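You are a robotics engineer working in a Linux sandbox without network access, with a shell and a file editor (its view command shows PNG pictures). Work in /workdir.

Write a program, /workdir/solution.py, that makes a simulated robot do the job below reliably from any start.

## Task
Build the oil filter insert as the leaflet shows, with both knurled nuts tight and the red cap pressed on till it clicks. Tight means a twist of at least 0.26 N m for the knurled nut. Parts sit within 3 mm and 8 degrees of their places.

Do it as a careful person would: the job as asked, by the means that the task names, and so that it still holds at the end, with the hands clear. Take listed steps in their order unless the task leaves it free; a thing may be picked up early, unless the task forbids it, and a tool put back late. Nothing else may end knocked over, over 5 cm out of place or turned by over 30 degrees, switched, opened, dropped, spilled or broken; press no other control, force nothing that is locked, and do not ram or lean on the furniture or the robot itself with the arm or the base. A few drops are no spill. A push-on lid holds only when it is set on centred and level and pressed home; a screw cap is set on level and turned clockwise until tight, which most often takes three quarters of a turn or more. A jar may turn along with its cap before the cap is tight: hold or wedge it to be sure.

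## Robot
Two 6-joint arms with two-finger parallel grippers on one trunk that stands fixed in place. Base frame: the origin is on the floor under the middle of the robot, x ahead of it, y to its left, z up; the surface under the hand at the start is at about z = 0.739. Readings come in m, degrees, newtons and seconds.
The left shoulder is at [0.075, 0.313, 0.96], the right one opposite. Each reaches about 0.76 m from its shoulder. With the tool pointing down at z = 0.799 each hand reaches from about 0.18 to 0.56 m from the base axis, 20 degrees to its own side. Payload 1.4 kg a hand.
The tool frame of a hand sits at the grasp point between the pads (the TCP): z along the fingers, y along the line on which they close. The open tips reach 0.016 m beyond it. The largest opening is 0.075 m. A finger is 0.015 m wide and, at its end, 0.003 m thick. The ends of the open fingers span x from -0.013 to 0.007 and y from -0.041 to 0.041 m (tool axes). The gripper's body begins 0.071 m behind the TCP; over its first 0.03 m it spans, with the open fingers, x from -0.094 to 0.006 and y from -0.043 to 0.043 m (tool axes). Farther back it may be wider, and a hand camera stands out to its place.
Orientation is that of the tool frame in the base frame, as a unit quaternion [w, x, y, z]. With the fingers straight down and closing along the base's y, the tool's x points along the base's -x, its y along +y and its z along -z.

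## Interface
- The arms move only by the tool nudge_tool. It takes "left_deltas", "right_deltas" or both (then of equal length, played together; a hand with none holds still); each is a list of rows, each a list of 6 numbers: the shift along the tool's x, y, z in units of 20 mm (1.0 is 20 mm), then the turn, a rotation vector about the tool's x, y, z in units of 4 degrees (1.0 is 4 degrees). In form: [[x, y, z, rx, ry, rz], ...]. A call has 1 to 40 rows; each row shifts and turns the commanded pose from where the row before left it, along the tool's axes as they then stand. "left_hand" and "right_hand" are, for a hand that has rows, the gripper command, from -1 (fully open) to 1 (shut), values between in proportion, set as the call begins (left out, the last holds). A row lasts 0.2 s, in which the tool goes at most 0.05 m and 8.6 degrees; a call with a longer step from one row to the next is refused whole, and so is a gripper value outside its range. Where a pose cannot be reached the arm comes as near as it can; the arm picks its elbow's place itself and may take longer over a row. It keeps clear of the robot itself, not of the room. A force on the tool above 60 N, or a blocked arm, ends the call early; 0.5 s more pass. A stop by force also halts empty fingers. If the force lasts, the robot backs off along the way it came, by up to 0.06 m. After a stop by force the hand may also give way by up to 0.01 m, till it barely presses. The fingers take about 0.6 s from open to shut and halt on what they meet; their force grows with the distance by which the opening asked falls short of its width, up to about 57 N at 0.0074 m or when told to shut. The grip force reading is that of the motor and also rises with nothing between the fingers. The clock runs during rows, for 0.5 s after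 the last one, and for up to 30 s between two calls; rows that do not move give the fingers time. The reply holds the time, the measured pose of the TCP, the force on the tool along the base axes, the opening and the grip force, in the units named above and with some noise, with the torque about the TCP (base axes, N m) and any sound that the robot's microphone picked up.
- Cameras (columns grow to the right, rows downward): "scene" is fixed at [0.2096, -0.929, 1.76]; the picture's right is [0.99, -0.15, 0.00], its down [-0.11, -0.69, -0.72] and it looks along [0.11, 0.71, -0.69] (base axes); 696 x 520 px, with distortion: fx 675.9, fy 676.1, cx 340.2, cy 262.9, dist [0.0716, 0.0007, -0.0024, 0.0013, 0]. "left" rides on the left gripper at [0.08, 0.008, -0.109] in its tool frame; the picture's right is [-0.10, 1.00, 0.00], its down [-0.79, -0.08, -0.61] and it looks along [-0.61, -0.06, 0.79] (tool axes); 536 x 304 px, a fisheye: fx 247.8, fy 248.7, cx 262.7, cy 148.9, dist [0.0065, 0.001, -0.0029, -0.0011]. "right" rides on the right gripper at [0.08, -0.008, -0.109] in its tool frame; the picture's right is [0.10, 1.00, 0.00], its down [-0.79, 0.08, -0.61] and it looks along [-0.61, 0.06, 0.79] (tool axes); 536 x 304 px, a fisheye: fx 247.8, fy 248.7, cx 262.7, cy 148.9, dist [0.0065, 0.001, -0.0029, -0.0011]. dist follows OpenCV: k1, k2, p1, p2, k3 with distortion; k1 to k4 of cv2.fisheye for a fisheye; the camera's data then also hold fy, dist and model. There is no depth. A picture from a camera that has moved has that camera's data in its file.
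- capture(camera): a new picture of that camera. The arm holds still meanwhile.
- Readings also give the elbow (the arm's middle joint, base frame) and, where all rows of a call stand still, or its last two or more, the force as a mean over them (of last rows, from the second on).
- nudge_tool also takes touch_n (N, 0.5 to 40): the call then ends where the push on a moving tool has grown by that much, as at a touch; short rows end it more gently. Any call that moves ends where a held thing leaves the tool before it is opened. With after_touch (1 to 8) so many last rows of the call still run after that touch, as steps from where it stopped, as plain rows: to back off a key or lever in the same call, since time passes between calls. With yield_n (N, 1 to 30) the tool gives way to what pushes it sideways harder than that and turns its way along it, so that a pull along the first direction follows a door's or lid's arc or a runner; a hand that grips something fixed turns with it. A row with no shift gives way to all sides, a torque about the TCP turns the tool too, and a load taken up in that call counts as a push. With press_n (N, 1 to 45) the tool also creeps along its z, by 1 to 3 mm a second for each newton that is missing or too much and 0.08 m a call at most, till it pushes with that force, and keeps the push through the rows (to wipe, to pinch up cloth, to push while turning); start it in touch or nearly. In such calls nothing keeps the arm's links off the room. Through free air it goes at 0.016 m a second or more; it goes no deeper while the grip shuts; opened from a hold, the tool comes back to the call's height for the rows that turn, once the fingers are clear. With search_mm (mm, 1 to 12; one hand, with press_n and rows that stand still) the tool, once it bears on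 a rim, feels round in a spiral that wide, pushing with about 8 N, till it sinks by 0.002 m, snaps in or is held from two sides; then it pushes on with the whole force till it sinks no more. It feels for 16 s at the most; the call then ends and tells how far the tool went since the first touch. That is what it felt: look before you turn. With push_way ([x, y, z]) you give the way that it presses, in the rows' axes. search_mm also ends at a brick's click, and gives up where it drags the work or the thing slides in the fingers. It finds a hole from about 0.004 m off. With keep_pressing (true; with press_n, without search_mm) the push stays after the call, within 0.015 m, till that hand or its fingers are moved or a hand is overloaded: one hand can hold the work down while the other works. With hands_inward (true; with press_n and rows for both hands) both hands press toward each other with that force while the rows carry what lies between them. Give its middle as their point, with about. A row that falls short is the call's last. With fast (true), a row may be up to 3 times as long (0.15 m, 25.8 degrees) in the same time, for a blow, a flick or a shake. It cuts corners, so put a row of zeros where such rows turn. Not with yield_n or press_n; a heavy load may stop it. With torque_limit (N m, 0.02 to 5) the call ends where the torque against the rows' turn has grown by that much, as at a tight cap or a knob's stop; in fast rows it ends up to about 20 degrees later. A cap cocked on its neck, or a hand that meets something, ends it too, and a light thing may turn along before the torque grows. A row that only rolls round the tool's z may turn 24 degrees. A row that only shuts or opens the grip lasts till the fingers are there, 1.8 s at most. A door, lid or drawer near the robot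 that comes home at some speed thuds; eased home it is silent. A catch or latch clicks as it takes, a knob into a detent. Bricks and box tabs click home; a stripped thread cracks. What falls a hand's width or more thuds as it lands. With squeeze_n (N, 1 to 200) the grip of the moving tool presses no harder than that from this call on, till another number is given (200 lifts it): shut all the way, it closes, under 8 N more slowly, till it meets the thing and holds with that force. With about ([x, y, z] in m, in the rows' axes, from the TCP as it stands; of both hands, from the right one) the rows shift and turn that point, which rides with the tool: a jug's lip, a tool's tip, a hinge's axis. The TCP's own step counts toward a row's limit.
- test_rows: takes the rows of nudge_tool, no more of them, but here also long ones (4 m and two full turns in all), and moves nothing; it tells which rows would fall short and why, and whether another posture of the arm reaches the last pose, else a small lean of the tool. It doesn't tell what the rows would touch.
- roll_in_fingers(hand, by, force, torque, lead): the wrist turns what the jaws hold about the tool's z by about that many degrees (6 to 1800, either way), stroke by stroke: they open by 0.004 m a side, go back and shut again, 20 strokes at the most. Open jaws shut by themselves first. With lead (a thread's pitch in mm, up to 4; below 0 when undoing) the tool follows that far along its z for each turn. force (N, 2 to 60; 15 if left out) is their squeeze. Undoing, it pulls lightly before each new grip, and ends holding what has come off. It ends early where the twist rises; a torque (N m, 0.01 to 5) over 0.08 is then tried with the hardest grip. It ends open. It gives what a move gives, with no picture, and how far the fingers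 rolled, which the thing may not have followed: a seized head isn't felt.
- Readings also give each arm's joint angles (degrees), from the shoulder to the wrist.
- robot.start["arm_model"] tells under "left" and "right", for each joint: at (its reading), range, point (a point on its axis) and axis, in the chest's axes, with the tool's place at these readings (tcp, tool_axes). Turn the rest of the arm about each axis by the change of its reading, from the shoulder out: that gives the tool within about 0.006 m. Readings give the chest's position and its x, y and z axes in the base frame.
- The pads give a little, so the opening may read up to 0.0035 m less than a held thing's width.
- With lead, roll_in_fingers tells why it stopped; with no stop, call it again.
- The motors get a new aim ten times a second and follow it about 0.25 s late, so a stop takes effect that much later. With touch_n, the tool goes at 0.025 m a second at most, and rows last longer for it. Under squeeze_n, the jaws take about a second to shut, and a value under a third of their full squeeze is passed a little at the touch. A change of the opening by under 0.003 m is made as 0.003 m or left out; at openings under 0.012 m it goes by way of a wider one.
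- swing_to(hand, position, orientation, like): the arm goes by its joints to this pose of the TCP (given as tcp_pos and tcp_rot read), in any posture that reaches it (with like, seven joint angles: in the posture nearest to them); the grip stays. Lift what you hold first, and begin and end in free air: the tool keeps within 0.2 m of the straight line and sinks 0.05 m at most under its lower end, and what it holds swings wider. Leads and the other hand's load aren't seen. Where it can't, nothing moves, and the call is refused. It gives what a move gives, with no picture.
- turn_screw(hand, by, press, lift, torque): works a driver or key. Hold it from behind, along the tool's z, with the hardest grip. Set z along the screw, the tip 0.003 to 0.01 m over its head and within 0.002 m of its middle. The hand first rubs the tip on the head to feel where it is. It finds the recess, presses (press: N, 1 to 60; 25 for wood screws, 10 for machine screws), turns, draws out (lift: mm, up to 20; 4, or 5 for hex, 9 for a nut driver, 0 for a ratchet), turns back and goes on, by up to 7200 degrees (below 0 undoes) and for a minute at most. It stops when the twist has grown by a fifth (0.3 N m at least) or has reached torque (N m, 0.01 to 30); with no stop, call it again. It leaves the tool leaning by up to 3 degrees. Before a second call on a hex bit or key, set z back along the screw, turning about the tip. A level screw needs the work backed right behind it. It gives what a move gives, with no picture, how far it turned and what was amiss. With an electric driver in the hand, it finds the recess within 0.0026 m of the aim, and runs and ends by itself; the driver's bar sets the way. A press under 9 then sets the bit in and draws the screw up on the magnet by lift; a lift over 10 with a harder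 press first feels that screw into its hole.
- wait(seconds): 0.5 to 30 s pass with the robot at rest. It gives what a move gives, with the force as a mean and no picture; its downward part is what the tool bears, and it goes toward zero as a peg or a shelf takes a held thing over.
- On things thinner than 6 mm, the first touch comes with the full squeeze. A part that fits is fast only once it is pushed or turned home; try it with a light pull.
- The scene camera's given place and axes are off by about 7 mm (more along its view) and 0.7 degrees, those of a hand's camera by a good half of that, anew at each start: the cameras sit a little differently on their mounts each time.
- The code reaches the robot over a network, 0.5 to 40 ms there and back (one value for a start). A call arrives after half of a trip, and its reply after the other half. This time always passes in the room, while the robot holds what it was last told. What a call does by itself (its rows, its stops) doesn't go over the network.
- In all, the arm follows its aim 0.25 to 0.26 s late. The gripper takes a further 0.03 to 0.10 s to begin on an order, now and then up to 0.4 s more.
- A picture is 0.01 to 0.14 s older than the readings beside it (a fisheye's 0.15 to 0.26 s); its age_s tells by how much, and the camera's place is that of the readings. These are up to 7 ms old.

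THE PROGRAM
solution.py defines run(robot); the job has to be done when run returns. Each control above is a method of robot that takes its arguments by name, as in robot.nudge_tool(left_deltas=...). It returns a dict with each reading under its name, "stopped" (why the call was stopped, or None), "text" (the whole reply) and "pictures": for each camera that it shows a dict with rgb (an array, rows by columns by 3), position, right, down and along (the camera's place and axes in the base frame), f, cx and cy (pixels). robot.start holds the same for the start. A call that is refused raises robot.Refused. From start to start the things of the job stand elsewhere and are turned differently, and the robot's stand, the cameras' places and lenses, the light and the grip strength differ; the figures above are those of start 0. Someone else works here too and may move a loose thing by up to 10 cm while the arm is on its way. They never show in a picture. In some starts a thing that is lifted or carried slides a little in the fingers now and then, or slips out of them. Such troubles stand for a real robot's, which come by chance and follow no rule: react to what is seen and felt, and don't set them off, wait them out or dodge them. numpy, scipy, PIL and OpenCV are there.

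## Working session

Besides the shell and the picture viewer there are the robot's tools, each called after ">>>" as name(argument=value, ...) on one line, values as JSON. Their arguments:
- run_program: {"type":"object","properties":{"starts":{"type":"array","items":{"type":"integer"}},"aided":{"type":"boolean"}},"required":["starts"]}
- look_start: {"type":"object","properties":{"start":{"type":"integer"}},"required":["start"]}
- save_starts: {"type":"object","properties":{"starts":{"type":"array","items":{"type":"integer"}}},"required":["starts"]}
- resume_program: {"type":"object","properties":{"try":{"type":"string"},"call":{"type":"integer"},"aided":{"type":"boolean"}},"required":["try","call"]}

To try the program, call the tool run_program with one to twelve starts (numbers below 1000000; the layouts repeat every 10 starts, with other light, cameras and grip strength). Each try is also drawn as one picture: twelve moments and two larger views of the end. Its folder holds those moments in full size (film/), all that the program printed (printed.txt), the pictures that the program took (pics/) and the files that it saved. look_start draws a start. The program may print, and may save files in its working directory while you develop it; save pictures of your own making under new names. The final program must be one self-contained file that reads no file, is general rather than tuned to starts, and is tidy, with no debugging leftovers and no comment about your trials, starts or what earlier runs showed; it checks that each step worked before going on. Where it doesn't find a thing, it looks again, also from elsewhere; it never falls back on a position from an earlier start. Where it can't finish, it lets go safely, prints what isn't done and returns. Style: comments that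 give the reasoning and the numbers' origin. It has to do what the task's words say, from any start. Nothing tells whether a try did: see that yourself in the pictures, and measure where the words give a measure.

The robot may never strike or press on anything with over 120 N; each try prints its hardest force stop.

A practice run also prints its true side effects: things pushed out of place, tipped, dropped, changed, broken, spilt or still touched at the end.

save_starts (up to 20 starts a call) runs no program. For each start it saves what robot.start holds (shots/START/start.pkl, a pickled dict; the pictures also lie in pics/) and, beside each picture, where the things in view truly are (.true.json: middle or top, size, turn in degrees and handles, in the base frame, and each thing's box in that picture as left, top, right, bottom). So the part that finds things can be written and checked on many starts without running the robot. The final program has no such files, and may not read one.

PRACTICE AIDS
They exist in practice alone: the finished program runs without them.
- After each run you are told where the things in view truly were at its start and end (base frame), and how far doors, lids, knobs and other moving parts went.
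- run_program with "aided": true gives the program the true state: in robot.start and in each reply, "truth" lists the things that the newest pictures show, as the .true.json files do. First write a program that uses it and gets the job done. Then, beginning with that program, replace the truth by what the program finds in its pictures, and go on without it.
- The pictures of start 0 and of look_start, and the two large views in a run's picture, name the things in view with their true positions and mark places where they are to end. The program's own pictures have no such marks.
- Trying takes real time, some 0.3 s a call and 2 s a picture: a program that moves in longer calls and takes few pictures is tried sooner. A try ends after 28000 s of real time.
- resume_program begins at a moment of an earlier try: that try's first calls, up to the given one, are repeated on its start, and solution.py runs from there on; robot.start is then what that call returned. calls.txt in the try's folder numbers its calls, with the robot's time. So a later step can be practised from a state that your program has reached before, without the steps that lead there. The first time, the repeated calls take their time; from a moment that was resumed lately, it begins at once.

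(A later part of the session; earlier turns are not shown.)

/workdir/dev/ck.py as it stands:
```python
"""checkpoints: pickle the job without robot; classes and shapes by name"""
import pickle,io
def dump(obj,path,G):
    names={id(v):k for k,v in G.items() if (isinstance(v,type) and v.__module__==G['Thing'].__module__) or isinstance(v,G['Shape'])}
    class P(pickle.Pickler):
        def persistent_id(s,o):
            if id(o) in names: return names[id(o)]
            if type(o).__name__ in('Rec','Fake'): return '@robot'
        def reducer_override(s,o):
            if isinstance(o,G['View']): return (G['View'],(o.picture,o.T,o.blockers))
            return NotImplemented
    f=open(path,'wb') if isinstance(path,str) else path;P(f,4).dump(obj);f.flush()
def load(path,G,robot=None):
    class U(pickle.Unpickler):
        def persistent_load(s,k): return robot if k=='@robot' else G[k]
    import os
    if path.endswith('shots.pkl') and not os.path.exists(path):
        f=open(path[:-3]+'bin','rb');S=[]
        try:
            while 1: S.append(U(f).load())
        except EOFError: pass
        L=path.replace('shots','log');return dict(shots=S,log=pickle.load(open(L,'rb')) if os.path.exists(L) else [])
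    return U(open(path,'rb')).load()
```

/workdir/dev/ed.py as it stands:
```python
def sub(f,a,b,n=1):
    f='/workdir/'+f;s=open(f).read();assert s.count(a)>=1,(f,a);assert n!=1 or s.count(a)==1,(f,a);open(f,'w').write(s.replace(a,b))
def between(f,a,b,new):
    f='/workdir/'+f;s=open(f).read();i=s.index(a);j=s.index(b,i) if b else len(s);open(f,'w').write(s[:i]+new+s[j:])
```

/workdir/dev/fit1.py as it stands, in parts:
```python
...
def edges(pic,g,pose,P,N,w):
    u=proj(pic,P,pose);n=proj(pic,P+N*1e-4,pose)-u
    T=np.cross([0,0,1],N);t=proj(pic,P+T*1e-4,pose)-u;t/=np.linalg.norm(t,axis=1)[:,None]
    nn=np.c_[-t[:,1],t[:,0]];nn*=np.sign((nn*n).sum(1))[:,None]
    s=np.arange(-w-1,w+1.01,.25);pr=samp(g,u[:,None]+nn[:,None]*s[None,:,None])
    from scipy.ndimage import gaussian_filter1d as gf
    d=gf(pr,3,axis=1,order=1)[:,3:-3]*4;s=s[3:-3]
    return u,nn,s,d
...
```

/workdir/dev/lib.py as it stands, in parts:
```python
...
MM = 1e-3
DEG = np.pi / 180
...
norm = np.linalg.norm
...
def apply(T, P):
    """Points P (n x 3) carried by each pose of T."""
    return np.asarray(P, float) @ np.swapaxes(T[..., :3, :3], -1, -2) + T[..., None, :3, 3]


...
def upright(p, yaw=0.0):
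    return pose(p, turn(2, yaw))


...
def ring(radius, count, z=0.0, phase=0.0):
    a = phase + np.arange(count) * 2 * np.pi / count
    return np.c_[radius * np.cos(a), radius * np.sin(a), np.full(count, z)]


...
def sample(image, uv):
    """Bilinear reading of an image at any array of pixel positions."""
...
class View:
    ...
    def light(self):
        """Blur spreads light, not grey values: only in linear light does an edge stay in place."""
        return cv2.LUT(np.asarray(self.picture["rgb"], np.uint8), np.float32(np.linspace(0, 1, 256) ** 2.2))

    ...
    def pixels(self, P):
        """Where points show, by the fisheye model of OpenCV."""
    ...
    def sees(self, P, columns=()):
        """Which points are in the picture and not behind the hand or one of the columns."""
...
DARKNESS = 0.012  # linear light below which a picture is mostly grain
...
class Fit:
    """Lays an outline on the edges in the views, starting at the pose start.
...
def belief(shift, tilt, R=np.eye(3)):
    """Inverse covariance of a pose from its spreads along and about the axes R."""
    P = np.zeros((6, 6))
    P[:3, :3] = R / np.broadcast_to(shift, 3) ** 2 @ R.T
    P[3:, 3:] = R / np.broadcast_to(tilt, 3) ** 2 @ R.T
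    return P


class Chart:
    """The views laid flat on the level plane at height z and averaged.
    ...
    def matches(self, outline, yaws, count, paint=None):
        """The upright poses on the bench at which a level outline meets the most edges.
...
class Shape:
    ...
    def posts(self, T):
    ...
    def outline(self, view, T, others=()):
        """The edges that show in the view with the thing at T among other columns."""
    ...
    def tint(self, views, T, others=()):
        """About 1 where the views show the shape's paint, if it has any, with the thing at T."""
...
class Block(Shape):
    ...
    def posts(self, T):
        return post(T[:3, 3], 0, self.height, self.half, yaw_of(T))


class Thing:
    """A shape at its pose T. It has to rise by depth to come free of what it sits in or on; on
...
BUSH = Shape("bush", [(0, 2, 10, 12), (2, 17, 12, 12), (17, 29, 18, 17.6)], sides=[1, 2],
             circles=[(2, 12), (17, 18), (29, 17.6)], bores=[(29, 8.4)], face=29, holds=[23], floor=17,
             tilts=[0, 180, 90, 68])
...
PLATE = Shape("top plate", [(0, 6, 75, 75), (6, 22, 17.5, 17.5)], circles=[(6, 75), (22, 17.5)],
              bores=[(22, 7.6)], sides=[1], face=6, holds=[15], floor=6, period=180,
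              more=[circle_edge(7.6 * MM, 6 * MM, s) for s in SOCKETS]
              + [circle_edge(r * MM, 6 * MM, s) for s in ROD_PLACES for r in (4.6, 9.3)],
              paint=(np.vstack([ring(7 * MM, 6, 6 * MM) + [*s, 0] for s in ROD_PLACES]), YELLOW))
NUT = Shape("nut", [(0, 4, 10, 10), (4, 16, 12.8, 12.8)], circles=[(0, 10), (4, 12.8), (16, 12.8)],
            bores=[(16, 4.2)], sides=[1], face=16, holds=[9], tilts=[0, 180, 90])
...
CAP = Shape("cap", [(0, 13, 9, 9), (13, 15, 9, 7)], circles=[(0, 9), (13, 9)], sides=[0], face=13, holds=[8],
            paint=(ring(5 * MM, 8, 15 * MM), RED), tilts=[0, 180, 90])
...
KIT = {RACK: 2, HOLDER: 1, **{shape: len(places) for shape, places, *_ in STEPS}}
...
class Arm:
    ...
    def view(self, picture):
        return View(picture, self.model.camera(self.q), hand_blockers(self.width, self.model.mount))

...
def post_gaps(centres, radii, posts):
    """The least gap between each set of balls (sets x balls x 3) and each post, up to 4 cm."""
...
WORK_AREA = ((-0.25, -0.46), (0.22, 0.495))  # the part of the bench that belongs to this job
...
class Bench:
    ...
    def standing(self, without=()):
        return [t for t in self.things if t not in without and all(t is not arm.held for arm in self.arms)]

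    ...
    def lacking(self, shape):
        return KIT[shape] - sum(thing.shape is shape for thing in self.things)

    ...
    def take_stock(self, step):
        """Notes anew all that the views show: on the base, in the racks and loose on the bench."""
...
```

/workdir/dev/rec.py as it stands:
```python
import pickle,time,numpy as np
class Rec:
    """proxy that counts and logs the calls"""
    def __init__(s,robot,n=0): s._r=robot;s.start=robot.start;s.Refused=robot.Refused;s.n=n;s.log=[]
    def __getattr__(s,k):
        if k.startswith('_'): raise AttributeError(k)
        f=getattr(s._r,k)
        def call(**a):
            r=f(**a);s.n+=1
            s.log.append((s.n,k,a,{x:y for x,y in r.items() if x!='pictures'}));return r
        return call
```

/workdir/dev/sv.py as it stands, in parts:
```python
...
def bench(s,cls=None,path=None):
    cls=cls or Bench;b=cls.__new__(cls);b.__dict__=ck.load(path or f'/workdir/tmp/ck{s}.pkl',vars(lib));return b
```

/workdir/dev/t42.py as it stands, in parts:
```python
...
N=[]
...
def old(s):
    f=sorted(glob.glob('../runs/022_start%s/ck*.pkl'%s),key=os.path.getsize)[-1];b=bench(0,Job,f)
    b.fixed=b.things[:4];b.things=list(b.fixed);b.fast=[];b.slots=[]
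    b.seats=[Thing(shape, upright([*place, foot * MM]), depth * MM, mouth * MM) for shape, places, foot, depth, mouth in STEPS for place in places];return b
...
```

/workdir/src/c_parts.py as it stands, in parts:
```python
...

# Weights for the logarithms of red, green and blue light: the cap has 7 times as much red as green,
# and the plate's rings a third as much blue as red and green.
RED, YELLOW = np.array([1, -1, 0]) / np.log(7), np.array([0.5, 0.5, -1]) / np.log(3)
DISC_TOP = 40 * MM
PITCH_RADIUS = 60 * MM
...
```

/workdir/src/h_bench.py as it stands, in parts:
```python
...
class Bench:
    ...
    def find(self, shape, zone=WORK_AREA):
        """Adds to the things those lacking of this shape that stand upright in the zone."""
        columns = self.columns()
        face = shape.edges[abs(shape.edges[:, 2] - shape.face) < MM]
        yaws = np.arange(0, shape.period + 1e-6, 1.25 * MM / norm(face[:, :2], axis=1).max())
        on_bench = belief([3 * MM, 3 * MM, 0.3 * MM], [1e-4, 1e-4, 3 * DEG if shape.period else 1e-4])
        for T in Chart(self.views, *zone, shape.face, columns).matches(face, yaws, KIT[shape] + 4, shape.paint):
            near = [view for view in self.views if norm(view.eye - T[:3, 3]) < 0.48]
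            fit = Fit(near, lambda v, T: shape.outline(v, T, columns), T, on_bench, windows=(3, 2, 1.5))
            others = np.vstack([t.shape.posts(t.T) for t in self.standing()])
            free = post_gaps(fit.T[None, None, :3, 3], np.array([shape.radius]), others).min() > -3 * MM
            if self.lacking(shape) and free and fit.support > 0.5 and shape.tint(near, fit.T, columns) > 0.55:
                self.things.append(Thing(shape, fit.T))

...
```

```bash
cd /workdir && cat src/j_*.py src/k_*.py dev/common.py dev/main_a.py dev/t42.py
```

```text
# ---------------------------------------------------------------- moving parts

class Handling(Bench):
    """Takes a part from where it is and sets it in a place."""

    def plan(self, things, seat):
        """The first move of the best way to get one of the things into the seat: arm, thing, grasp
        index and place. Where no grasp suits both ends, it is set down and taken anew in between."""
        def rate(thing, gap):
            return [rate_grasps(Space(arm, self.posts(arm, [thing])), thing, gap) for arm in self.arms]

        def best_move(taking):
            moves = []
            for place, (onward, leaving) in goals.items():
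                for arm, *costs in zip(self.arms, taking, leaving):
                    cost, index = best_grasp(seat.shape, *costs)
                    moves.append((cost + onward, arm, index, place))
            return min(moves, key=lambda move: move[0])

        starts, goals, stops = {thing: rate(thing, WIDE) for thing in things}, {seat: (0, rate(seat, NARROW))}, None
        for _ in range(3):
            thing = min(starts, key=lambda thing: best_move(starts[thing])[0])
            cost, arm, index, place = best_move(starts[thing])
            if cost < np.inf:
                return arm, thing, index, place
            stops = stops or {stop: rate(stop, WIDE) for stop in self.stopovers(seat.shape)}
            goals = {stop: (best_move(costs)[0], costs) for stop, costs in stops.items()}
        raise Trouble(f"no hand can bring a {seat.shape.name} to its place")

    def stopovers(self, shape):
        """Free places for a part: empty slots, and every way of resting on the roomiest spots."""
        spots = grid(np.arange(-0.22, 0, 0.01), np.arange(-0.39, 0.39, 0.01), [0.0]).reshape(-1, 3, 26, 3)
        posts, places = np.vstack([t.shape.posts(t.T) for t in self.standing()]), []
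        for third in spots.swapaxes(0, 1).reshape(3, -1, 1, 3):
            spot = third[post_gaps(third, np.array([60 * MM]), posts).min(1).argmax(), 0]
            places += [Thing(shape, upright(spot, yaw) @ rest) for rest in shape.rests
                       for yaw in np.arange(0, 360, 45 if abs(rest[2, 2]) < 0.9 or shape.period else 360) * DEG]
        clear = lambda place: post_gaps(apply(place.T[None], shape.balls[:, :3]), shape.balls[:, 3], posts).min()
        return ([slot for slot in self.slots if slot.shape is shape and slot not in self.things]
                + [place for place in places if clear(place) > 12 * MM])

    def confirm(self, arm, thing, reach):
        """Where a new picture shows the thing, which has to be within reach of where it was noted."""
        fit = self.locate(thing, [arm.look()], level_shifts(reach), [1.2 * MM, 1.2 * MM, 0.5 * MM])
        note('seen', offset(fit.T, thing.T), int(fit.support * 100))
        if fit.support < SEEN:
            raise Trouble(f"the {thing.shape.name} is not where it should be")
        return fit.T

    def take(self, arm, thing, index):
        shape = thing.shape
        grasp, width = grasp_poses(shape)[index], shape.width_at(shape.holds[index[0]])
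        self.stand_aside(self.other(arm))
        self.go_near(arm, thing.T @ grasp, width + 2 * WIDE)
        thing.T = self.confirm(arm, thing, 8 * MM)
        arm.approach(thing.T @ grasp, (14, 5))
        note('at', offset(arm.tool, thing.T @ grasp))
        if norm(offset(arm.tool, thing.T @ grasp)[:3]) > 4.5 * MM:
            raise Trouble(f"something keeps the hand from the {shape.name}")
        arm.rest(6, opening=0)
        if abs(arm.width + 1.2 * MM - width) > 3 * MM:  # the pads give by about 1.2 mm
            raise Trouble(f"the fingers missed the {shape.name}")
        arm.held, arm.grip = thing, inv(arm.tool) @ thing.T
        arm.grip[1, 3] -= point(arm.grip, grasp[2, 3] * EZ)[1]  # the fingers centre what they hold
        arm.bear(WEIGHTS[shape])
        self.lift(arm, thing.place[2] + thing.depth + FREE)

    def go_near(self, arm, T, opening):
        self.go(arm, arm.model.joints(way_out(self.space(arm), T, opening))[0], opening)

    def lift(self, arm, level):
        """Raises the held thing straight up to a level, which a picture has to confirm."""
        for _ in range(4):
            arm.glide(shifted(arm.target, (level + 3 * MM - arm.carried[2, 3]) * EZ), 4 * MM)
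            self.check_grip(arm)
            if arm.carried[2, 3] > level - 3 * MM:
                return
        raise Trouble(f"the {arm.held.shape.name} does not come free")

    def check_grip(self, arm):
        """Sees how the held thing sits in the fingers. It may have slid, and swung between the pads."""
        view = arm.look()
        based = self.sight_base(arm, view)
        shape, columns = arm.held.shape, self.columns([arm.held])
        pivot = pose(inv(arm.grip)[:3, 3])
        outline = lambda view, T: shape.outline(view, T @ inv(pivot), columns)
        prior = belief([MM, 0.7 * MM, MM], np.array([0.7, 1.2, 0.7]) * DEG, arm.tool[:3, :3])
        expected = arm.carried @ pivot
        fit = Fit([view], outline, expected, prior)
        for swings in ([0], np.arange(-15, 16, 1.5)):
            slide, swing = grid(np.arange(-40, 12, 0.7) * MM, swings).T
            poses = pose(expected[:3, 3] + np.outer(slide, expected[:3, 2]),
                         arm.tool[:3, :3] @ turn(1, swing * DEG) @ arm.grip[:3, :3])
            other = Fit([view], outline, best_pose([view], outline, expected, poses)[0], prior)
            fit = other if other.support > fit.support + 0.05 else fit
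        before = arm.grip
        note('grip', offset(inv(arm.tool) @ fit.T @ inv(pivot), before), int(fit.support * 100), 'B' * based)
        if fit.support < SEEN:
            raise Trouble(f"the {shape.name} does not sit right in the fingers")
        arm.grip = inv(arm.tool) @ fit.T @ inv(pivot)

    def put(self, arm, place):
        """Sets the held thing in its place, lets it go, and sees that it stays there."""
        for trial in trials(place.shape):
            goal = self.bring(arm, moved(place.T, trial), place.depth)
            self.check_grip(arm)
            if self.lower(arm, goal, place):
                break
            arm.glide(shifted(goal, (place.depth + FREE) * EZ) @ inv(arm.grip), 4 * MM)
        else:
            raise Trouble(f"the {place.shape.name} does not go in")
        self.settle(arm, goal)
        self.things.remove(arm.held)
        self.things.append(place)
        place.T, arm.held = pose(place.place, goal[:3, :3]), None
        self.withdraw(arm)
        self.confirm(arm, place, 2 * MM)

    def bring(self, arm, T, depth):
        """Carries the held thing to above T, or a like pose that suits the hand better; returns that."""
        shape = arm.held.shape
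        goals = T @ pose(R=turn(2, np.arange(0, 2 * np.pi - 1e-6, shape.period or 5 * DEG)))
        tools = goals @ inv(arm.grip)
        space = Space(arm, self.posts(arm), loaded=False)
        cost = rate_poses(space, tools, depth + FREE, arm.width + 2 * NARROW, 3 * MM)
        if cost.min() == np.inf:
            raise Trouble(f"the {shape.name} is held so that it cannot be set in")
        # It arrives as high as the arm reaches, in case it has slid on the way.
        q, room = arm.model.joints(shifted(tools[cost.argmin()], np.outer(depth + FREE + np.arange(0, 25, 4) * MM, EZ)))
        self.go(arm, q[room >= min(room[0], 2 * DEG)][-1])
        return goals[cost.argmin()]

    def lower(self, arm, goal, place):
        """Lets the held thing down to goal, a few millimetres at a time, and tells if it got there."""
        above = lambda height: shifted(goal, height * EZ) @ inv(arm.grip)
        level = lambda: arm.carried[2, 3] - goal[2, 3]
        arm.approach(above(place.mouth + 2.5 * MM), ((place.depth - place.mouth) / MM + 6, 4, 2), EZ)
        note('hover', offset(arm.carried, goal))
        weight, push = arm.load, 0
        while level() > 1.5 * MM:
            aimed = max(level() - max(7 * MM, (place.mouth - level()) / 3), -3 * MM)
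            arm.trace([above(z) for z in np.linspace(level() - MM, aimed, 6)])
            if level() > max(aimed + 4 * MM, 1.5 * MM):
                # A light push helps it over a chamfer or past friction, but not past a flat rim.
                caught, push = level(), push + 2
                note('caught', offset(arm.carried, goal))
                arm.glide(above(caught - MM))
                arm.bear(weight - push)
                arm.load = weight
                arm.glide(above(level() - MM), 3 * MM)
                if level() < caught - 1.5 * MM:
                    push = 0
                elif push > 4 or caught > place.mouth - 2.5 * MM:
                    break
        note('end', offset(arm.carried, goal))
        return level() < 4 * MM  # no seat has a ledge that low, and heights are only known to 2 mm

    def settle(self, arm, goal):
        """Hands the weight over to the seat, or the soft wrist would spring up, and sets the thing
        straight: a tall one that is let go a degree off plumb rocks and may jump out."""
        aim = pose(arm.carried[:3, 3] - MM * EZ, goal[:3, :3])
        arm.glide(aim @ inv(arm.grip))
        arm.bear(0)
        for _ in range(5):
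            askew = np.cross(arm.carried[:3, 2], goal[:3, 2])
            say(' askew %.2f' % (norm(askew) / DEG), end='')
            if norm(askew) * arm.held.shape.height < 0.6 * MM:
                break
            aim = moved(aim, np.r_[0, 0, 0, 0.7 * askew])
            arm.glide(aim @ inv(arm.grip))

    def withdraw(self, arm):
        """Opens the fingers, if they are shut, and takes the hand a little way off."""
        if arm.opening == 0:
            arm.bear(0, 3) if arm.load else None
            arm.rest(4, opening=min(arm.width + 2 * NARROW + 2 * MM, OPEN))
        arm.glide(way_out(self.space(arm), arm.tool, arm.opening))

    def free_hands(self):
        """Puts back what a hand holds, and takes both hands off the work."""
        for arm in self.arms:
            if arm.held:
                self.put(arm, arm.held)
            elif self.space(arm).clearance(arm.q, arm.width) < 8 * MM:
                self.withdraw(arm)


def trials(shape):
    """Shifts and turns with which to try a seat: a sunflower spiral out to 4 mm, and for the gear
    all the turns that the free shaft may have taken, in steps within the square's play of 7 degrees."""
    shifts = [turn(2, 2.4 * k)[:, 0] * np.sqrt(k) * MM for k in range(16)]
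    yaws = [0, 10, -10, 20, -20, 0, 30, -30, 40, -40] if shape is GEAR else [0]
    return [np.r_[shift, 0, 0, yaw * DEG] for shift in shifts for yaw in yaws][:40]


# ---------------------------------------------------------------- the job

class Job(Handling):
    ATTEMPTS = 8  # at one seat, before giving up
    THREAD = 7.5 * MM  # a nut goes down by six turns of 1.25 mm
    # A free nut reads 0.05 N m, and readings scatter by 0.1: FIRM is safely past the 0.26 asked
    # for. Pads that slip before that, grip after grip, have to reach ENOUGH.
    FIRM, ENOUGH = 0.44, 0.33

    def __init__(self, robot):
        super().__init__(robot)
        self.fast = []  # nuts that are tight, and the cap once it has clicked

    def to_do(self):
        return [seat for seat in self.seats
                if seat not in self.things or seat.shape in (NUT, CAP) and seat not in self.fast]

    def build(self):
        self.get_ready()
        self.look_around()
        attempts, in_doubt = collections.Counter(), False
        while self.to_do() or in_doubt:
            seat = (self.to_do() or self.seats[-1:])[0]
            # The plate covers all that went before, so that is looked over first.
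            in_doubt |= seat.shape is PLATE and not attempts[seat]
            attempts[seat] += 1
            if attempts[seat] > 2 * self.ATTEMPTS:
                raise Trouble(f"too many attempts at the {seat.shape.name}")
            try:
                if in_doubt:
                    self.free_hands()
                    self.look_around(seat.shape)
                    in_doubt = False
                else:
                    self.work_on(seat)
            except Trouble as trouble:
                print(f"Looking again, since {trouble}.")
                say(' TROUBLE', self.arms[0].robot.n, trouble)
                in_doubt = True

    def work_on(self, seat):
        if seat in self.things:
            (self.tighten if seat.shape is NUT else self.click_on)(seat)
            self.fast.append(seat)
            return
        loose = [thing for thing in self.things if thing.shape is seat.shape and thing not in self.seats]
        if not loose:
            raise Trouble(f"no loose {seat.shape.name} is to be seen")
        in_the_way = [thing for thing in loose if norm(thing.middle[:2]) < BASE.radius]
        arm, thing, index, place = self.plan(in_the_way or loose, seat)
        say(arm.robot.n, seat.shape.name[:5], arm.name[0], '%.0f/%.0f' % (LEANS[index[1]] / DEG, seat.shape.holds[index[0]] * 1e3), '' if place is seat else 'STOPOVER', end='')
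        self.take(arm, thing, index)
        self.put(arm, place)

    def strokes(self, nut):
        """The arm that turns the nut best, its grasp, and the headings at which a stroke starts and ends."""
        order, options = np.argsort(-wrap(SPINS)), []
        for arm in self.arms:
            cost = rate_grasps(Space(arm, self.posts(arm)), nut, NARROW + MM)[0]
            for lean, grasp, row in zip(LEANS, grasp_poses(NUT)[0, :, 0], cost):
                for fits, run in itertools.groupby(order, lambda k: row[k] < 0.7):
                    run = wrap(SPINS[list(run)])
                    half = min(np.ptp(run) / 2, 66 * DEG)
                    if fits and half > 10 * DEG:
                        options.append((half - 0.6 * abs(lean), arm, grasp, run.mean() + half, run.mean() - half))
        if not options:
            raise Trouble("no hand can turn the nut")
        return max(options, key=lambda option: option[0])[1:]

    def tighten(self, seat):
        """Runs a nut down, stroke by stroke: the leaning hand swings round the rod."""
        nut = Thing(NUT, upright(seat.place - 0.7 * self.THREAD * EZ))
        arm, grasp, first, last = self.strokes(nut)
        at = lambda heading: upright(nut.place, heading) @ grasp
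        arc = lambda a, b, step: at(np.linspace(a, b, int(abs(a - b) / step) + 2)[1:])
        heading = lambda T: yaw_of(T @ inv(grasp))
        opening = 2 * (NUT.radius + NARROW + MM)
        self.stand_aside(self.other(arm))
        self.go_near(arm, at(first), opening)
        arm.approach(at(first), (14, 5))
        say(arm.robot.n, 'stroke', arm.name, round(180 - lean_of(grasp) / DEG), round(first / DEG), round(last / DEG), end='')
        turns, peaks = 0, [0]
        while turns < 8 and max(peaks) < self.FIRM and sum(peak > 0.2 for peak in peaks) < 8:
            arm.rest(4, opening=0)
            if abs(arm.width - 2 * NUT.radius) > 4 * MM:
                raise Trouble("the fingers missed the nut")
            # Joint friction alone can pass 0.2 N m, so that limit is kept for the last turn.
            step, limit = (3 * DEG, 0.2) if turns > 5.5 or max(peaks) > 0.2 else (6 * DEG, 0.4)
            stopped = arm.trace(arc(first, last, step), torque_limit=limit)
            reached = heading(arm.tool)
            turns += max(first - reached, 10 * DEG) / (2 * np.pi)
            if stopped:
                say('\n  turns %.2f' % turns, arm.robot.n, end='')
                peaks.append(self.twist(arm, at(reached - np.arange(2, 17, 2) * DEG)))
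            arm.rest(3, opening=opening)
            arm.trace(arc(heading(arm.target), first, 6 * DEG))
            arm.droop = (arm.droop + arm.meant - arm.q) / 2
        self.withdraw(arm)
        if max(peaks) < self.ENOUGH:
            raise Trouble("the nut does not get tight")
        seat.T = shifted(seat.T, -self.THREAD * EZ)

    def twist(self, arm, poses):
        """Turns on through the poses till the twist is firm; returns the most that two readings in a row gave."""
        readings, most = [0], 0
        for T in poses:
            arm.trace([T])
            readings.append(arm.reply[arm.name + "_ft_torque"][2])
            say(' %.2f' % readings[-1], NUTYAW(arm), end='')
            most = max(most, np.mean(readings[-2:]))
            if most > self.FIRM or readings[-1] > 0.6 or (len(readings) > 4 and most < 0.15):
                break
        arm.glide(arm.tool)
        return most

    def click_on(self, cap):
        """Presses the cap down with the shut fingertips, harder and harder till it clicks."""
        leans = np.arange(5, 61, 5)[:, None] * DEG
        tools = pose(cap.place + CAP.height * EZ, attitude(SPINS, leans)) @ pose(-FINGERTIP)
        options = []
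        for arm in self.arms:
            cost = rate_poses(Space(arm, self.posts(arm, [cap])), tools, 12 * MM, 0)
            # The soft wrist bears most when it stands over the fingertips.
            wrist = arm.model.links(arm.model.joints(tools)[0])[1][..., 3, :2]
            cost += 8 * norm(wrist - cap.place[:2], axis=-1)
            options.append((cost.min(), arm, tools[np.unravel_index(cost.argmin(), cost.shape)]))
        cost, arm, touch = min(options, key=lambda option: option[0])
        if cost == np.inf:
            raise Trouble("no hand can press the cap")
        say(arm.robot.n, 'press', arm.name, round(180 - lean_of(touch) / DEG), end='')
        self.stand_aside(self.other(arm))
        self.go_near(arm, touch, 30 * MM)
        touch = shifted(touch, (self.confirm(arm, cap, 2 * MM)[:3, 3] - cap.place) / 2)
        arm.rest(4, opening=0)
        arm.approach(shifted(touch, 2 * MM * EZ), (8, 4), EZ)
        arm.glide(shifted(touch, -MM * EZ), MM)
        arm.heard = ""
        for force in range(3, 40, 2):
            arm.bear(-force)
            note(str(force), offset(arm.tool @ pose(FINGERTIP), touch @ pose(FINGERTIP)), arm.heard)
            if "snap" in arm.heard and force > PRESS or norm(point(arm.tool, FINGERTIP)[:2] - cap.place[:2]) > 5 * MM:
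                break
        arm.bear(0, 3)
        arm.glide(shifted(touch, 10 * MM * EZ), 3 * MM)
        if "snap" not in arm.heard:
            raise Trouble("the cap did not click")


def run(robot):
    job = Job(robot)
    try:
        job.build()
    except Trouble as trouble:
        print(f"Giving up: {trouble}.")
    try:
        job.free_hands()
        for arm in job.arms:
            job.stand_aside(arm)
    except Trouble as trouble:
        print(f"The hands are not clear: {trouble}.")
    left = [seat.shape.name + (" (set on, but not fast)" if seat in job.things else "") for seat in job.to_do()]
    print("Not done: " + ", ".join(left) + "." if left else "The oil filter insert is built.")

import sys,pickle,time,copy,traceback; sys.path.insert(0,'/workdir/dev')
import ck
from rec import Rec
np.set_printoptions(precision=1,suppress=True,linewidth=200)
SC=np.r_[[1e3]*3,[1/DEG]*3]
LOG=open('log.txt','w');SHOTS=open('shots.bin','wb');PRESS=0;JOB=[None]
def say(*a,end='\n'): print(*a,end=end,file=LOG,flush=True)
def note(tag,d,*more): say(' '+tag,','.join('%.1f'%x for x in (d*SC)[:3]),*more,end='')
def NUTYAW(arm): return ''
def hook(cls,name):
    def deco(f):
        old=getattr(cls,name);setattr(cls,name,lambda *a,**k:f(old,*a,**k))
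    return deco
def checkpoint(b,name='ck'): ck.dump(b.__dict__,'%s%d.pkl'%(name,b.arms[0].robot.n),globals())
@hook(Arm,'look')
def _(old,a):
    v=old(a);b=JOB[0]
    ck.dump(dict(n=a.robot.n,arm=a.name,view=v,T0=v.T,tool=a.tool,width=a.width,things=[(t.shape,next((x.carried for x in b.arms if x.held is t),t.T)) for t in b.things],k=b.things.index(a.held) if a.held else None,truth=a.robot.log[-1][3].get('truth')),SHOTS,globals());return v
@hook(Job,'work_on')
def _(old,b,seat): checkpoint(b);old(b,seat);say()
@hook(Job,'take_stock')
def _(old,b,step):
    checkpoint(b,'st');say(b.arms[0].robot.n,'stock',len(b.views),end='');old(b,step);say(' lacking',[s.name for s in KIT if b.lacking(s)])
@hook(Job,'free_hands')
def _(old,b): checkpoint(b,'tr');old(b)
@hook(Job,'__init__')
def _(old,b,robot):
    JOB[0]=b
    if robot.n:
        b.__dict__=ck.load(RESUME,globals(),robot);skip=['get_ready']+['look_around']*('/st' not in RESUME)
        for a in b.arms: a.read(robot.start)
        for k in skip:
            def once(*a,k=k,old=getattr(Job,k)):
                setattr(Job,k,old)
                if k=='look_around' and '/tr' in RESUME: b.free_hands();b.look_around((b.to_do() or b.seats[-1:])[0].shape)
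            setattr(Job,k,once)
    else: old(b,robot)
RESUME='/workdir/runs/'+open('/workdir/tmp/resume.txt').read().strip()+'.pkl'
real_run=run
def run(robot):
    robot=Rec(robot,int(RESUME.split('/')[-1][2:-4]) if robot.start.get('clock',9)>1 else 0)
    try: real_run(robot)
    except KeyboardInterrupt: pass
    finally: pickle.dump(robot.log,open('log.pkl','wb'))
PRESS=26
def NUTYAW(arm):
    tr=[t for t in arm.robot.capture(camera='scene')['truth'] if 'knurled' in t['name'] and t['centre'][2]>.85]
    return '%.0f/%s'%(yaw_of(arm.tool)/DEG,','.join('%.0f'%t['yaw'] for t in tr))
"""offline: stock + plan for old first checkpoints"""
from sv import *
import sys,glob
N=[]
lib.note=lambda tag,d,*m:N.append((tag,*m));lib.say=lambda *a,**k:None
def old(s):
    f=sorted(glob.glob('../runs/022_start%s/ck*.pkl'%s),key=os.path.getsize)[-1];b=bench(0,Job,f)
    b.fixed=b.things[:4];b.things=list(b.fixed);b.fast=[];b.slots=[]
    b.seats=[Thing(shape, upright([*place, foot * MM]), depth * MM, mouth * MM) for shape, places, foot, depth, mouth in STEPS for place in places];return b
if __name__=='__main__':
  for s in sys.argv[1:]:
    b=old(s);t=time.time();N.clear();b.take_stock(None);t1=time.time()-t;pres=[n[1] for n in N];th=list(b.things);ab=[]
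    for sh in(BUSH,SHAFT,CANDLE,TUBE): N.clear();b.things=list(th);b.check_seats(sh);ab+=[max(n[1] for n in N)]
    b.things=th;out=[];t=time.time()
    for seat in b.seats:
        arm,x,i,pl=b.plan([t for t in b.things if t.shape is seat.shape and t not in b.seats],seat)
        out.append('%s%.0f/%.0f%s'%(arm.name[0],LEANS[i[1]]/DEG,seat.shape.holds[i[0]]*1e3,'' if pl is seat else '!!'));b.things.remove(x);b.things.append(seat)
    print(s,'%.0fs %.0fs'%(t1,time.time()-t),[k.name for k in KIT if b.lacking(k)],'present',min(pres),'absent',ab,*out)
```

```bash
cd /workdir/dev && cat sv.py ck.py rec.py ed.py ev.py show.py build.sh; cat > t43.py <<'E'
from t42 import *
for s in sys.argv[1:]:
    b=old(s);t=time.time();N.clear();b.take_stock(None)
    print(s,[(k.name,b.lacking(k)) for k in KIT if b.lacking(k)],N)
    for t in b.things: print(t.shape.name,(t.place*1e3).round(1))
E
python t43.py 13
```

```text
import os;os.environ['OMP_NUM_THREADS']='1'
import lib,time,pickle
from lib import *
from mont import mont
np.set_printoptions(precision=2,suppress=True,linewidth=200)
SC=np.r_[[1e3]*3,[1/DEG]*3]
def load(s):
    d=pickle.load(open(f'/workdir/runs/009_start{s}/survey.pkl','rb'))
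    V=[View(*v) for v in d['views']];M=[]
    for m in d['models']:
        a=ArmModel.__new__(ArmModel);a.__dict__=m;M.append(a)
    F=[np.array([.06,.3,.96]),np.array([.06,-.3,.96])];a,b=M[0].stand[:3,3],M[1].stand[:3,3]
    yaw=np.arctan2(*(a-b)[[1,0]])-np.pi/2;W=upright((a+b)/2,yaw)@pose(-(F[0]+F[1])/2)
    if os.path.exists('/workdir/tmp/W.pkl'): W=pickle.load(open('/workdir/tmp/W.pkl','rb'))[s];yaw=yaw_of(W)
    tr=[(t['name'],point(W,t['centre']),t.get('yaw',0)*DEG+yaw) for t in d['truth']]
    return V,M,W,tr,d
def draw(v,outline,s=3,box=None,col=(0,255,0),gam=1):
    uv=v.pixels(outline[:,:3]);c=uv.mean(0) if len(uv) else v.size/2
    w,h=box if box else (int(np.ptp(uv[:,0]))+24,int(np.ptp(uv[:,1]))+24)
    A=np.array([[s,0,(w/2-c[0])*s],[0,s,(h/2-c[1])*s]])
    im=cv2.warpAffine(((v.picture['rgb'][...,::-1]/255.)**gam*255).astype(np.uint8),A,(int(w*s),int(h*s)),flags=cv2.INTER_CUBIC)
    for u in uv@A[:,:2].T+A[:,2]: cv2.circle(im,tuple((u*8).round().astype(int).tolist()),6,col,-1,cv2.LINE_AA,3)
    return im
def side(v,c,w,lo,hi,s=4,axis=EZ,gam=.7,marks=True):
    """picture laid on the upright plane through c facing the camera; s px per mm"""
    x=unit(np.cross(c-v.eye,axis));us=np.arange(-w,w,1/s)*MM;zs=np.arange(hi,lo,-1/s)*MM
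    P=c+us[None,:,None]*x+zs[:,None,None]*axis
    im=cv2.remap(((v.picture['rgb'][...,::-1]/255.)**gam*255).astype(np.uint8),v.pixels(P).astype(np.float32),None,cv2.INTER_CUBIC)
    for z in range(int(np.ceil(lo/10))*10,int(hi),10):
        y=int((hi-z)*s);cv2.line(im,(0,y),(8,y),(0,255,255));cv2.putText(im,str(z),(9,y+4),0,.35,(0,255,255))
    e=v.eye-c-axis*(lo+hi)/2e3;cv2.putText(im,'d%d e%d'%(norm(e)*1e3,np.arcsin(e@axis/norm(e))/DEG),(40,12),0,.4,(255,255,0));return im
import ck
def bench(s,cls=None,path=None):
    cls=cls or Bench;b=cls.__new__(cls);b.__dict__=ck.load(path or f'/workdir/tmp/ck{s}.pkl',vars(lib));return b
"""checkpoints: pickle the job without robot; classes and shapes by name"""
import pickle,io
def dump(obj,path,G):
    names={id(v):k for k,v in G.items() if (isinstance(v,type) and v.__module__==G['Thing'].__module__) or isinstance(v,G['Shape'])}
    class P(pickle.Pickler):
        def persistent_id(s,o):
            if id(o) in names: return names[id(o)]
            if type(o).__name__ in('Rec','Fake'): return '@robot'
        def reducer_override(s,o):
            if isinstance(o,G['View']): return (G['View'],(o.picture,o.T,o.blockers))
            return NotImplemented
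    f=open(path,'wb') if isinstance(path,str) else path;P(f,4).dump(obj);f.flush()
def load(path,G,robot=None):
    class U(pickle.Unpickler):
        def persistent_load(s,k): return robot if k=='@robot' else G[k]
    import os
    if path.endswith('shots.pkl') and not os.path.exists(path):
        f=open(path[:-3]+'bin','rb');S=[]
        try:
            while 1: S.append(U(f).load())
        except EOFError: pass
        L=path.replace('shots','log');return dict(shots=S,log=pickle.load(open(L,'rb')) if os.path.exists(L) else [])
    return U(open(path,'rb')).load()
import pickle,time,numpy as np
class Rec:
    """proxy that counts and logs the calls"""
    def __init__(s,robot,n=0): s._r=robot;s.start=robot.start;s.Refused=robot.Refused;s.n=n;s.log=[]
    def __getattr__(s,k):
        if k.startswith('_'): raise AttributeError(k)
        f=getattr(s._r,k)
        def call(**a):
            r=f(**a);s.n+=1
            s.log.append((s.n,k,a,{x:y for x,y in r.items() if x!='pictures'}));return r
        return call
def sub(f,a,b,n=1):
    f='/workdir/'+f;s=open(f).read();assert s.count(a)>=1,(f,a);assert n!=1 or s.count(a)==1,(f,a);open(f,'w').write(s.replace(a,b))
def between(f,a,b,new):
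    f='/workdir/'+f;s=open(f).read();i=s.index(a);j=s.index(b,i) if b else len(s);open(f,'w').write(s[:i]+new+s[j:])
"""ev.py run : odd truth states and stops/sounds through the log"""
from sv import *
import sys
for run in sys.argv[1:]:
    d=ck.load('../runs/%s/shots.pkl'%run,vars(lib));print('==',run);last=set();ln=0
    for n,k,a,r in d['log']:
        if r.get('stopped') and 'torque' not in r['stopped'] or r.get('heard'): print(n,k,r.get('heard'),(r.get('stopped') or '')[:110])
        if k=='capture' and r.get('truth'):
            odd={(t['name'],*np.round(t['centre'],2).tolist(),t.get('tilt')) for t in r['truth'] if t.get('tilt',0)>=4 and any(w in t['name'] for w in('filter c','distance','bush','shaft','top p','gear','retain','knurl'))}
            if odd-last: print(ln,n,odd-last)
            last|=odd;ln=n
"""show.py run n1 n2 ... : shots with overlays"""
from sv import *
import sys
d=ck.load('../runs/%s/shots.pkl'%sys.argv[1],vars(lib));ims=[];L=[]
print([s['n'] for s in d['shots']])
for s in d['shots']:
    if str(s['n']) in sys.argv[2:]:
        v=s['view'];v.T=s['T0'];TH=s['things']
        out=[sh.outline(v,T,np.vstack([a.columns(shifted(b,-2*MM*EZ),MM) for a,b in TH if b is not T and not (sh is BASE and a is BASE_FOOT)])) for sh,T in TH]
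        im=cv2.resize(((v.picture['rgb'][...,::-1]/255.)**.7*255).astype(np.uint8),None,fx=1.8,fy=1.8,interpolation=cv2.INTER_CUBIC)
        for u in (v.pixels(np.vstack(out)[:,:3])+.5)*1.8-.5: cv2.circle(im,tuple((u*8).round().astype(int).tolist()),5,(0,255,0),-1,cv2.LINE_AA,3)
        ims.append(im);L.append(s['n'])
        if os.environ.get('TR'): print(s['n'],[(t['name'],t['centre'],t.get('yaw'),{k:x for k,x in t.items() if k not in('name','centre','yaw','box','size')}) for t in s['truth'] or [] if any(k in t['name'] for k in os.environ['TR'].split(','))])
if ims: mont(ims,'../tmp/m.png',2,labels=L)
#!/bin/bash
# usage: build.sh [dev main]
cd /workdir; cat src/*.py > dev/lib.py; cp dev/lib.py solution.py
[ -n "$1" ] && cat dev/common.py dev/$1 >> solution.py
python3 -m py_compile solution.py && wc -l solution.py
python3 dev/undef.py
13 [('cap', 1)] [('slot cand', 85), ('slot cand', 75), ('slot cand', 83), ('slot cand', 83), ('slot cand', 81), ('slot cand', 79), ('slot cand', 81), ('slot cand', 81), ('slot shaf', 75), ('slot tube', 86), ('slot tube', 82)]
base [0. 0. 0.]
base [0. 0. 0.]
rod [ 0. 60. 40.]
rod [ -0. -60.  40.]
candle rack [  18.6 -179.5   -0.4]
candle rack [-48.6 217.8  -0.4]
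shaft holder [-71.3 385.3   0.1]
candle [  45.8 -208.4    7.6]
candle [ -10.2 -206.7    7.6]
candle [  47.5 -152.4    7.6]
candle [  -8.5 -150.7    7.6]
candle [-73.  186.7   7.6]
candle [-79.8 242.3   7.6]
candle [-17.4 193.4   7.6]
candle [-24.2 249.    7.6]
shaft [-71.3 385.3   6.1]
tube [-63.  442.7  32.1]
tube [-79.5 327.9  32.1]
top plate [ 100.2 -341.5   -0.2]
gear [-132.2 -232.9    0.1]
bush [ 70.5 198.    0.1]
nut [-152.7   17.1   -0.3]
nut [ -71.7 -388.6    0.3]
```

```bash
cd /workdir/dev && cat > t43.py <<'E'
from t42 import *
s=sys.argv[1]
f=sorted(glob.glob('../runs/022_start%s/ck*.pkl'%s),key=os.path.getsize)[-1];print(f)
b0=bench(0,Job,f);print([(t.shape.name,(t.place*1e3).round(0)) for t in b0.things if t.shape is CAP],len(b0.views))
b=old(s);b.take_stock(None)
shape=CAP;self=b
columns = self.columns()
face = shape.edges[abs(shape.edges[:, 2] - shape.face) < MM]
yaws = np.arange(0, shape.period + 1e-6, 1.25 * MM / norm(face[:, :2], axis=1).max())
on_bench = belief([3 * MM, 3 * MM, 0.3 * MM], [1e-4, 1e-4, 3 * DEG if shape.period else 1e-4])
C=Chart(self.views, *WORK_AREA, shape.face, columns)
for T in C.matches(face, yaws, KIT[shape] + 4, shape.paint):
    near = [view for view in self.views if norm(view.eye - T[:3, 3]) < 0.48]
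    fit = Fit(near, lambda v, T: shape.outline(v, T, columns), T, on_bench, windows=(3, 2, 1.5))
    others = np.vstack([t.shape.posts(t.T) for t in self.standing()])
    print(fit.T[:3,3]*1e3,len(near),fit.support,fit.count,shape.tint(near,fit.T,columns),post_gaps(fit.T[None, None, :3, 3], np.array([shape.radius]), others).min())
im=(np.clip(np.exp(C.colour)-DARKNESS,0,1)**(1/2.2)*255).astype(np.uint8)[::-1,::-1,::-1]
cv2.imwrite('../tmp/m.png',cv2.resize(im,None,fx=1.5,fy=1.5))
E
python t43.py 13
```

```text
../runs/022_start13/ck103.pkl
[] 32
[-196.61  381.46   -0.28] 14 0.7172208746086877 212 0.5394697385623335 0.04
[  37.8  -348.68   -0.49] 13 0.7526410825112286 170 0.29639068564197807 -0.015301035638898612
[  41.02 -311.52   -0.21] 14 0.40013559821664413 170 0.22791304901907442 -0.015018466316163541
[ 103.69 -281.03   -0.17] 12 0.49622271797668777 190 0.21990095670032278 -0.014984030663967134
[ 122.93 -394.66   -0.16] 8 0.47248159612974394 115 0.20716918785284844 -0.014972687155008317
```

View /workdir/tmp/m.png

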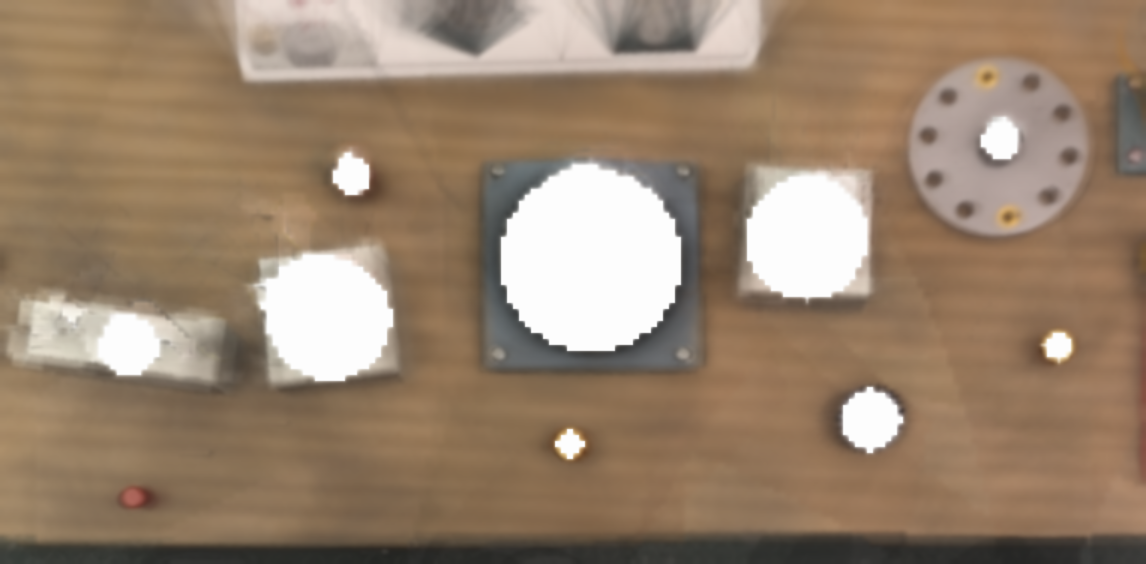

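```bash
cd /workdir/dev && ls ../runs | tr '\n' ' '; df -h /workdir | tail -1; cat > t43.py <<'E'
from t42 import *
fs=[sorted(glob.glob(d+'/ck*.pkl'),key=os.path.getsize)[-1] for d in sorted(glob.glob('../runs/022_start*')+glob.glob('../runs/027_start*')+glob.glob('../runs/017_start*')) if glob.glob(d+'/ck*.pkl')]
for f in fs:
    try: b=bench(0,Job,f)
    except Exception as e: print(f,e);continue
    def col(P):
        L=[np.log(sample(v.light,v.pixels(P))[v.sees(P)]+DARKNESS) for v in b.views if norm(v.eye-P.mean(0))<.48]
        if not L: return np.zeros(2)
        L=np.vstack(L);return np.median(-np.diff(L,axis=1),0)
    out=[]
    for sh in (CAP,PLATE,NUT,BUSH):
        t=next((t for t in b.things if t.shape is sh),None)
        if t is None and sh is CAP and 'start13' in f: t=Thing(CAP,upright([-.1966,.3815,0]))
        if t: out.append(col(apply(t.T,sh.paint[0] if sh.paint else ring(sh.radius*.7,8,sh.height))))
        if t and sh is CAP: out.append(col(apply(t.T,ring(.025,8))))
        if t and sh is PLATE: out.append(col(apply(t.T,ring(.04,8,.006))))
    print(f[8:20],len(b.views),*out)
E
python t43.py
```

```text
002_start1 003_start0 004_start0 005_start0 005_start1 005_start3 006_start0 007_start0 008_start0 009_start0 009_start1 009_start2 009_start3 009_start4 009_start5 009_start6 009_start7 009_start8 009_start9 010_start0 011_start4 012_start4 013_start4 014_start4 015_start4 016_start4 017_start0 017_start1 017_start2 017_start3 017_start4 017_start5 017_start6 017_start7 017_start8 017_start9 018_start2 019_start2 020_start4 021_start4 022_start10 022_start11 022_start12 022_start13 022_start14 022_start15 022_start16 022_start17 022_start18 022_start19 023_start13 024_start13 025_start13 026_start13 027_start20 027_start21 027_start22 027_start23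 027_start24 027_start25 027_start26 027_start27 027_start28 027_start29 028_start24 029_start24 030_start20 030_start21 030_start22 030_start23 030_start24 030_start25 030_start26 030_start27 030_start29 031_start24 /dev/vda        252G  4.4G   77G   6% /
017_start0/c 32 [1.82 0.21] [0.49 0.54] [0.29 0.95] [0.16 0.19] [0.56 0.93] [0.58 0.8 ]
017_start1/c 34 [2.88 0.71] [0.45 1.32] [0.25 1.32] [0.04 0.33] [0.62 1.55] [0.97 1.28]
017_start2/c 33 [1.7 0.3] [0.29 0.32] [0.14 1.01] [-0.09  0.13] [0.29 1.18] [0.53 1.16]
017_start3/c 31 [1.67 0.4 ] [0.56 0.95] [0.28 1.08] [-0.04  0.11] [0.37 1.34] [0.8  1.27]
017_start4/c 32 [1.58 0.29] [0.49 0.42] [0.19 1.21] [-0.01  0.19] [0.49 1.39] [0.77 1.35]
017_start5/c 32 [1.71 0.35] [0.36 0.44] [0.14 1.  ] [-0.07 -0.01] [0.41 1.44] [0.81 1.23]
017_start6/c 33 [2.02 0.25] [0.71 0.28] [0.43 1.16] [0.24 0.23] [0.67 1.05] [0.85 0.84]
017_start7/c 33 [2.44 0.55] [0.32 0.85] [0.4  1.01] [0.25 0.05] [0.54 1.63] [0.73 1.14]
017_start8/c 33 [ 2.23 -0.13] [0.7  0.43] [0.4 1. ] [0.14 0.06] [0.42 1.2 ] [0.67 1.1 ]
017_start9/c 34 [2.13 0.03] [0.4  0.34] [0.25 1.05] [-0.01  0.03] [0.51 1.22] [0.77 1.  ]
022_start10/ 33 [1.68 0.08] [0.4  0.48] [0.42 1.11] [0.21 0.22] [0.62 1.21] [0.66 0.9 ]
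022_start11/ 33 [ 2.62 -0.28] [0.43 0.52] [0.42 0.86] [0.17 0.08] [0.32 1.3 ] [0.63 1.31]
022_start12/ 33 [2.26 0.19] [0.54 0.33] [0.3  0.99] [0.12 0.09] [0.42 1.46] [0.57 1.03]
022_start13/ 32 [1.05 0.28] [0.39 0.59] [0.52 1.02] [0.25 0.08] [0.57 1.33] [0.75 0.88]
022_start14/ 32 [1.68 0.12] [0.59 0.89] [0.43 0.82] [0.13 0.03] [0.67 1.29] [0.76 1.44]
022_start15/ 32 [1.43 0.47] [0.28 0.9 ] [0.48 1.09] [0.3  0.16] [0.41 1.56] [0.65 1.48]
022_start16/ 32 [2.13 0.22] [0.57 0.25] [0.33 1.11] [0.25 0.16] [0.64 1.53] [0.61 1.28]
022_start17/ 33 [ 2.76 -0.1 ] [0.4  0.86] [0.37 1.44] [0.18 0.27] [0.5  2.22] [0.74 1.16]
022_start18/ 32 [1.54 0.34] [0.36 0.58] [0.3  0.97] [0.03 0.04] [0.42 1.46] [0.61 0.77]
022_start19/ 33 [ 2.07 -0.13] [0.49 0.58] [0.3  0.86] [ 0.07 -0.  ] [0.45 1.18] [0.56 1.11]
027_start20/ 0 [0. 0.] [0. 0.] [0. 0.] [0. 0.] [0. 0.] [0. 0.]
027_start21/ 0 [0. 0.] [0. 0.] [0. 0.] [0. 0.] [0. 0.] [0. 0.]
027_start22/ 0 [0. 0.] [0. 0.] [0. 0.] [0. 0.] [0. 0.] [0. 0.]
027_start23/ 0 [0. 0.] [0. 0.] [0. 0.] [0. 0.] [0. 0.] [0. 0.]
027_start24/ 0 [0. 0.] [0. 0.] [0. 0.] [0. 0.] [0. 0.] [0. 0.]
027_start25/ 0 [0. 0.] [0. 0.] [0. 0.] [0. 0.] [0. 0.] [0. 0.]
027_start26/ 0 [0. 0.] [0. 0.] [0. 0.] [0. 0.] [0. 0.] [0. 0.]
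027_start27/ 0 [0. 0.] [0. 0.] [0. 0.] [0. 0.] [0. 0.] [0. 0.]
027_start28/ 0 [0. 0.] [0. 0.] [0. 0.] [0. 0.] [0. 0.] [0. 0.]
027_start29/ 0 [0. 0.] [0. 0.] [0. 0.] [0. 0.] [0. 0.] [0. 0.]
```

```bash
cd /workdir/dev && python - <<'E'
from ed import *
between('src/c_parts.py','# Weights for the logarithms','DISC_TOP = ','''# Weights for the logarithms of red, green and blue light. They give 1 for a pale red cap and for
# the plate's yellow rings, and about 0 for grey steel; wood and brass give about 0 with RED, too.
RED, YELLOW = np.array([1, -1.6, 0.6]) / 1.3, np.array([0.5, 0.5, -1]) / 1.1
''')
sub('src/h_bench.py','shape.tint(near, fit.T, columns) > 0.55','shape.tint(near, fit.T, columns) > 0.45')
E
cd ..; dev/build.sh main_a.py; cd dev; python t42.py 13 14; cat ../tmp/resume.txt
```

```text
1875 solution.py
ATTR? fit any 1427
13 44s 10s [] present 75 absent [31, 34, 25, 32] l15/23 l25/92 l15/78 l15/78 l15/98 l20/98 l20/78 l25/78 r30/78 l30/98 l15/83 l25/83 r40/15 l15/9 r30/9 l15/8 l15/8
14 42s 10s [] present 79 absent [30, 29, 27, 25] l20/23 l25/92 l30/78 r30/78 l25/98 r20/98 r20/78 l20/78 r20/78 l15/98 l25/83 l40/83 r25/15 l20/9 r15/9 l25/8 l25/8
027_start24/ck99
```

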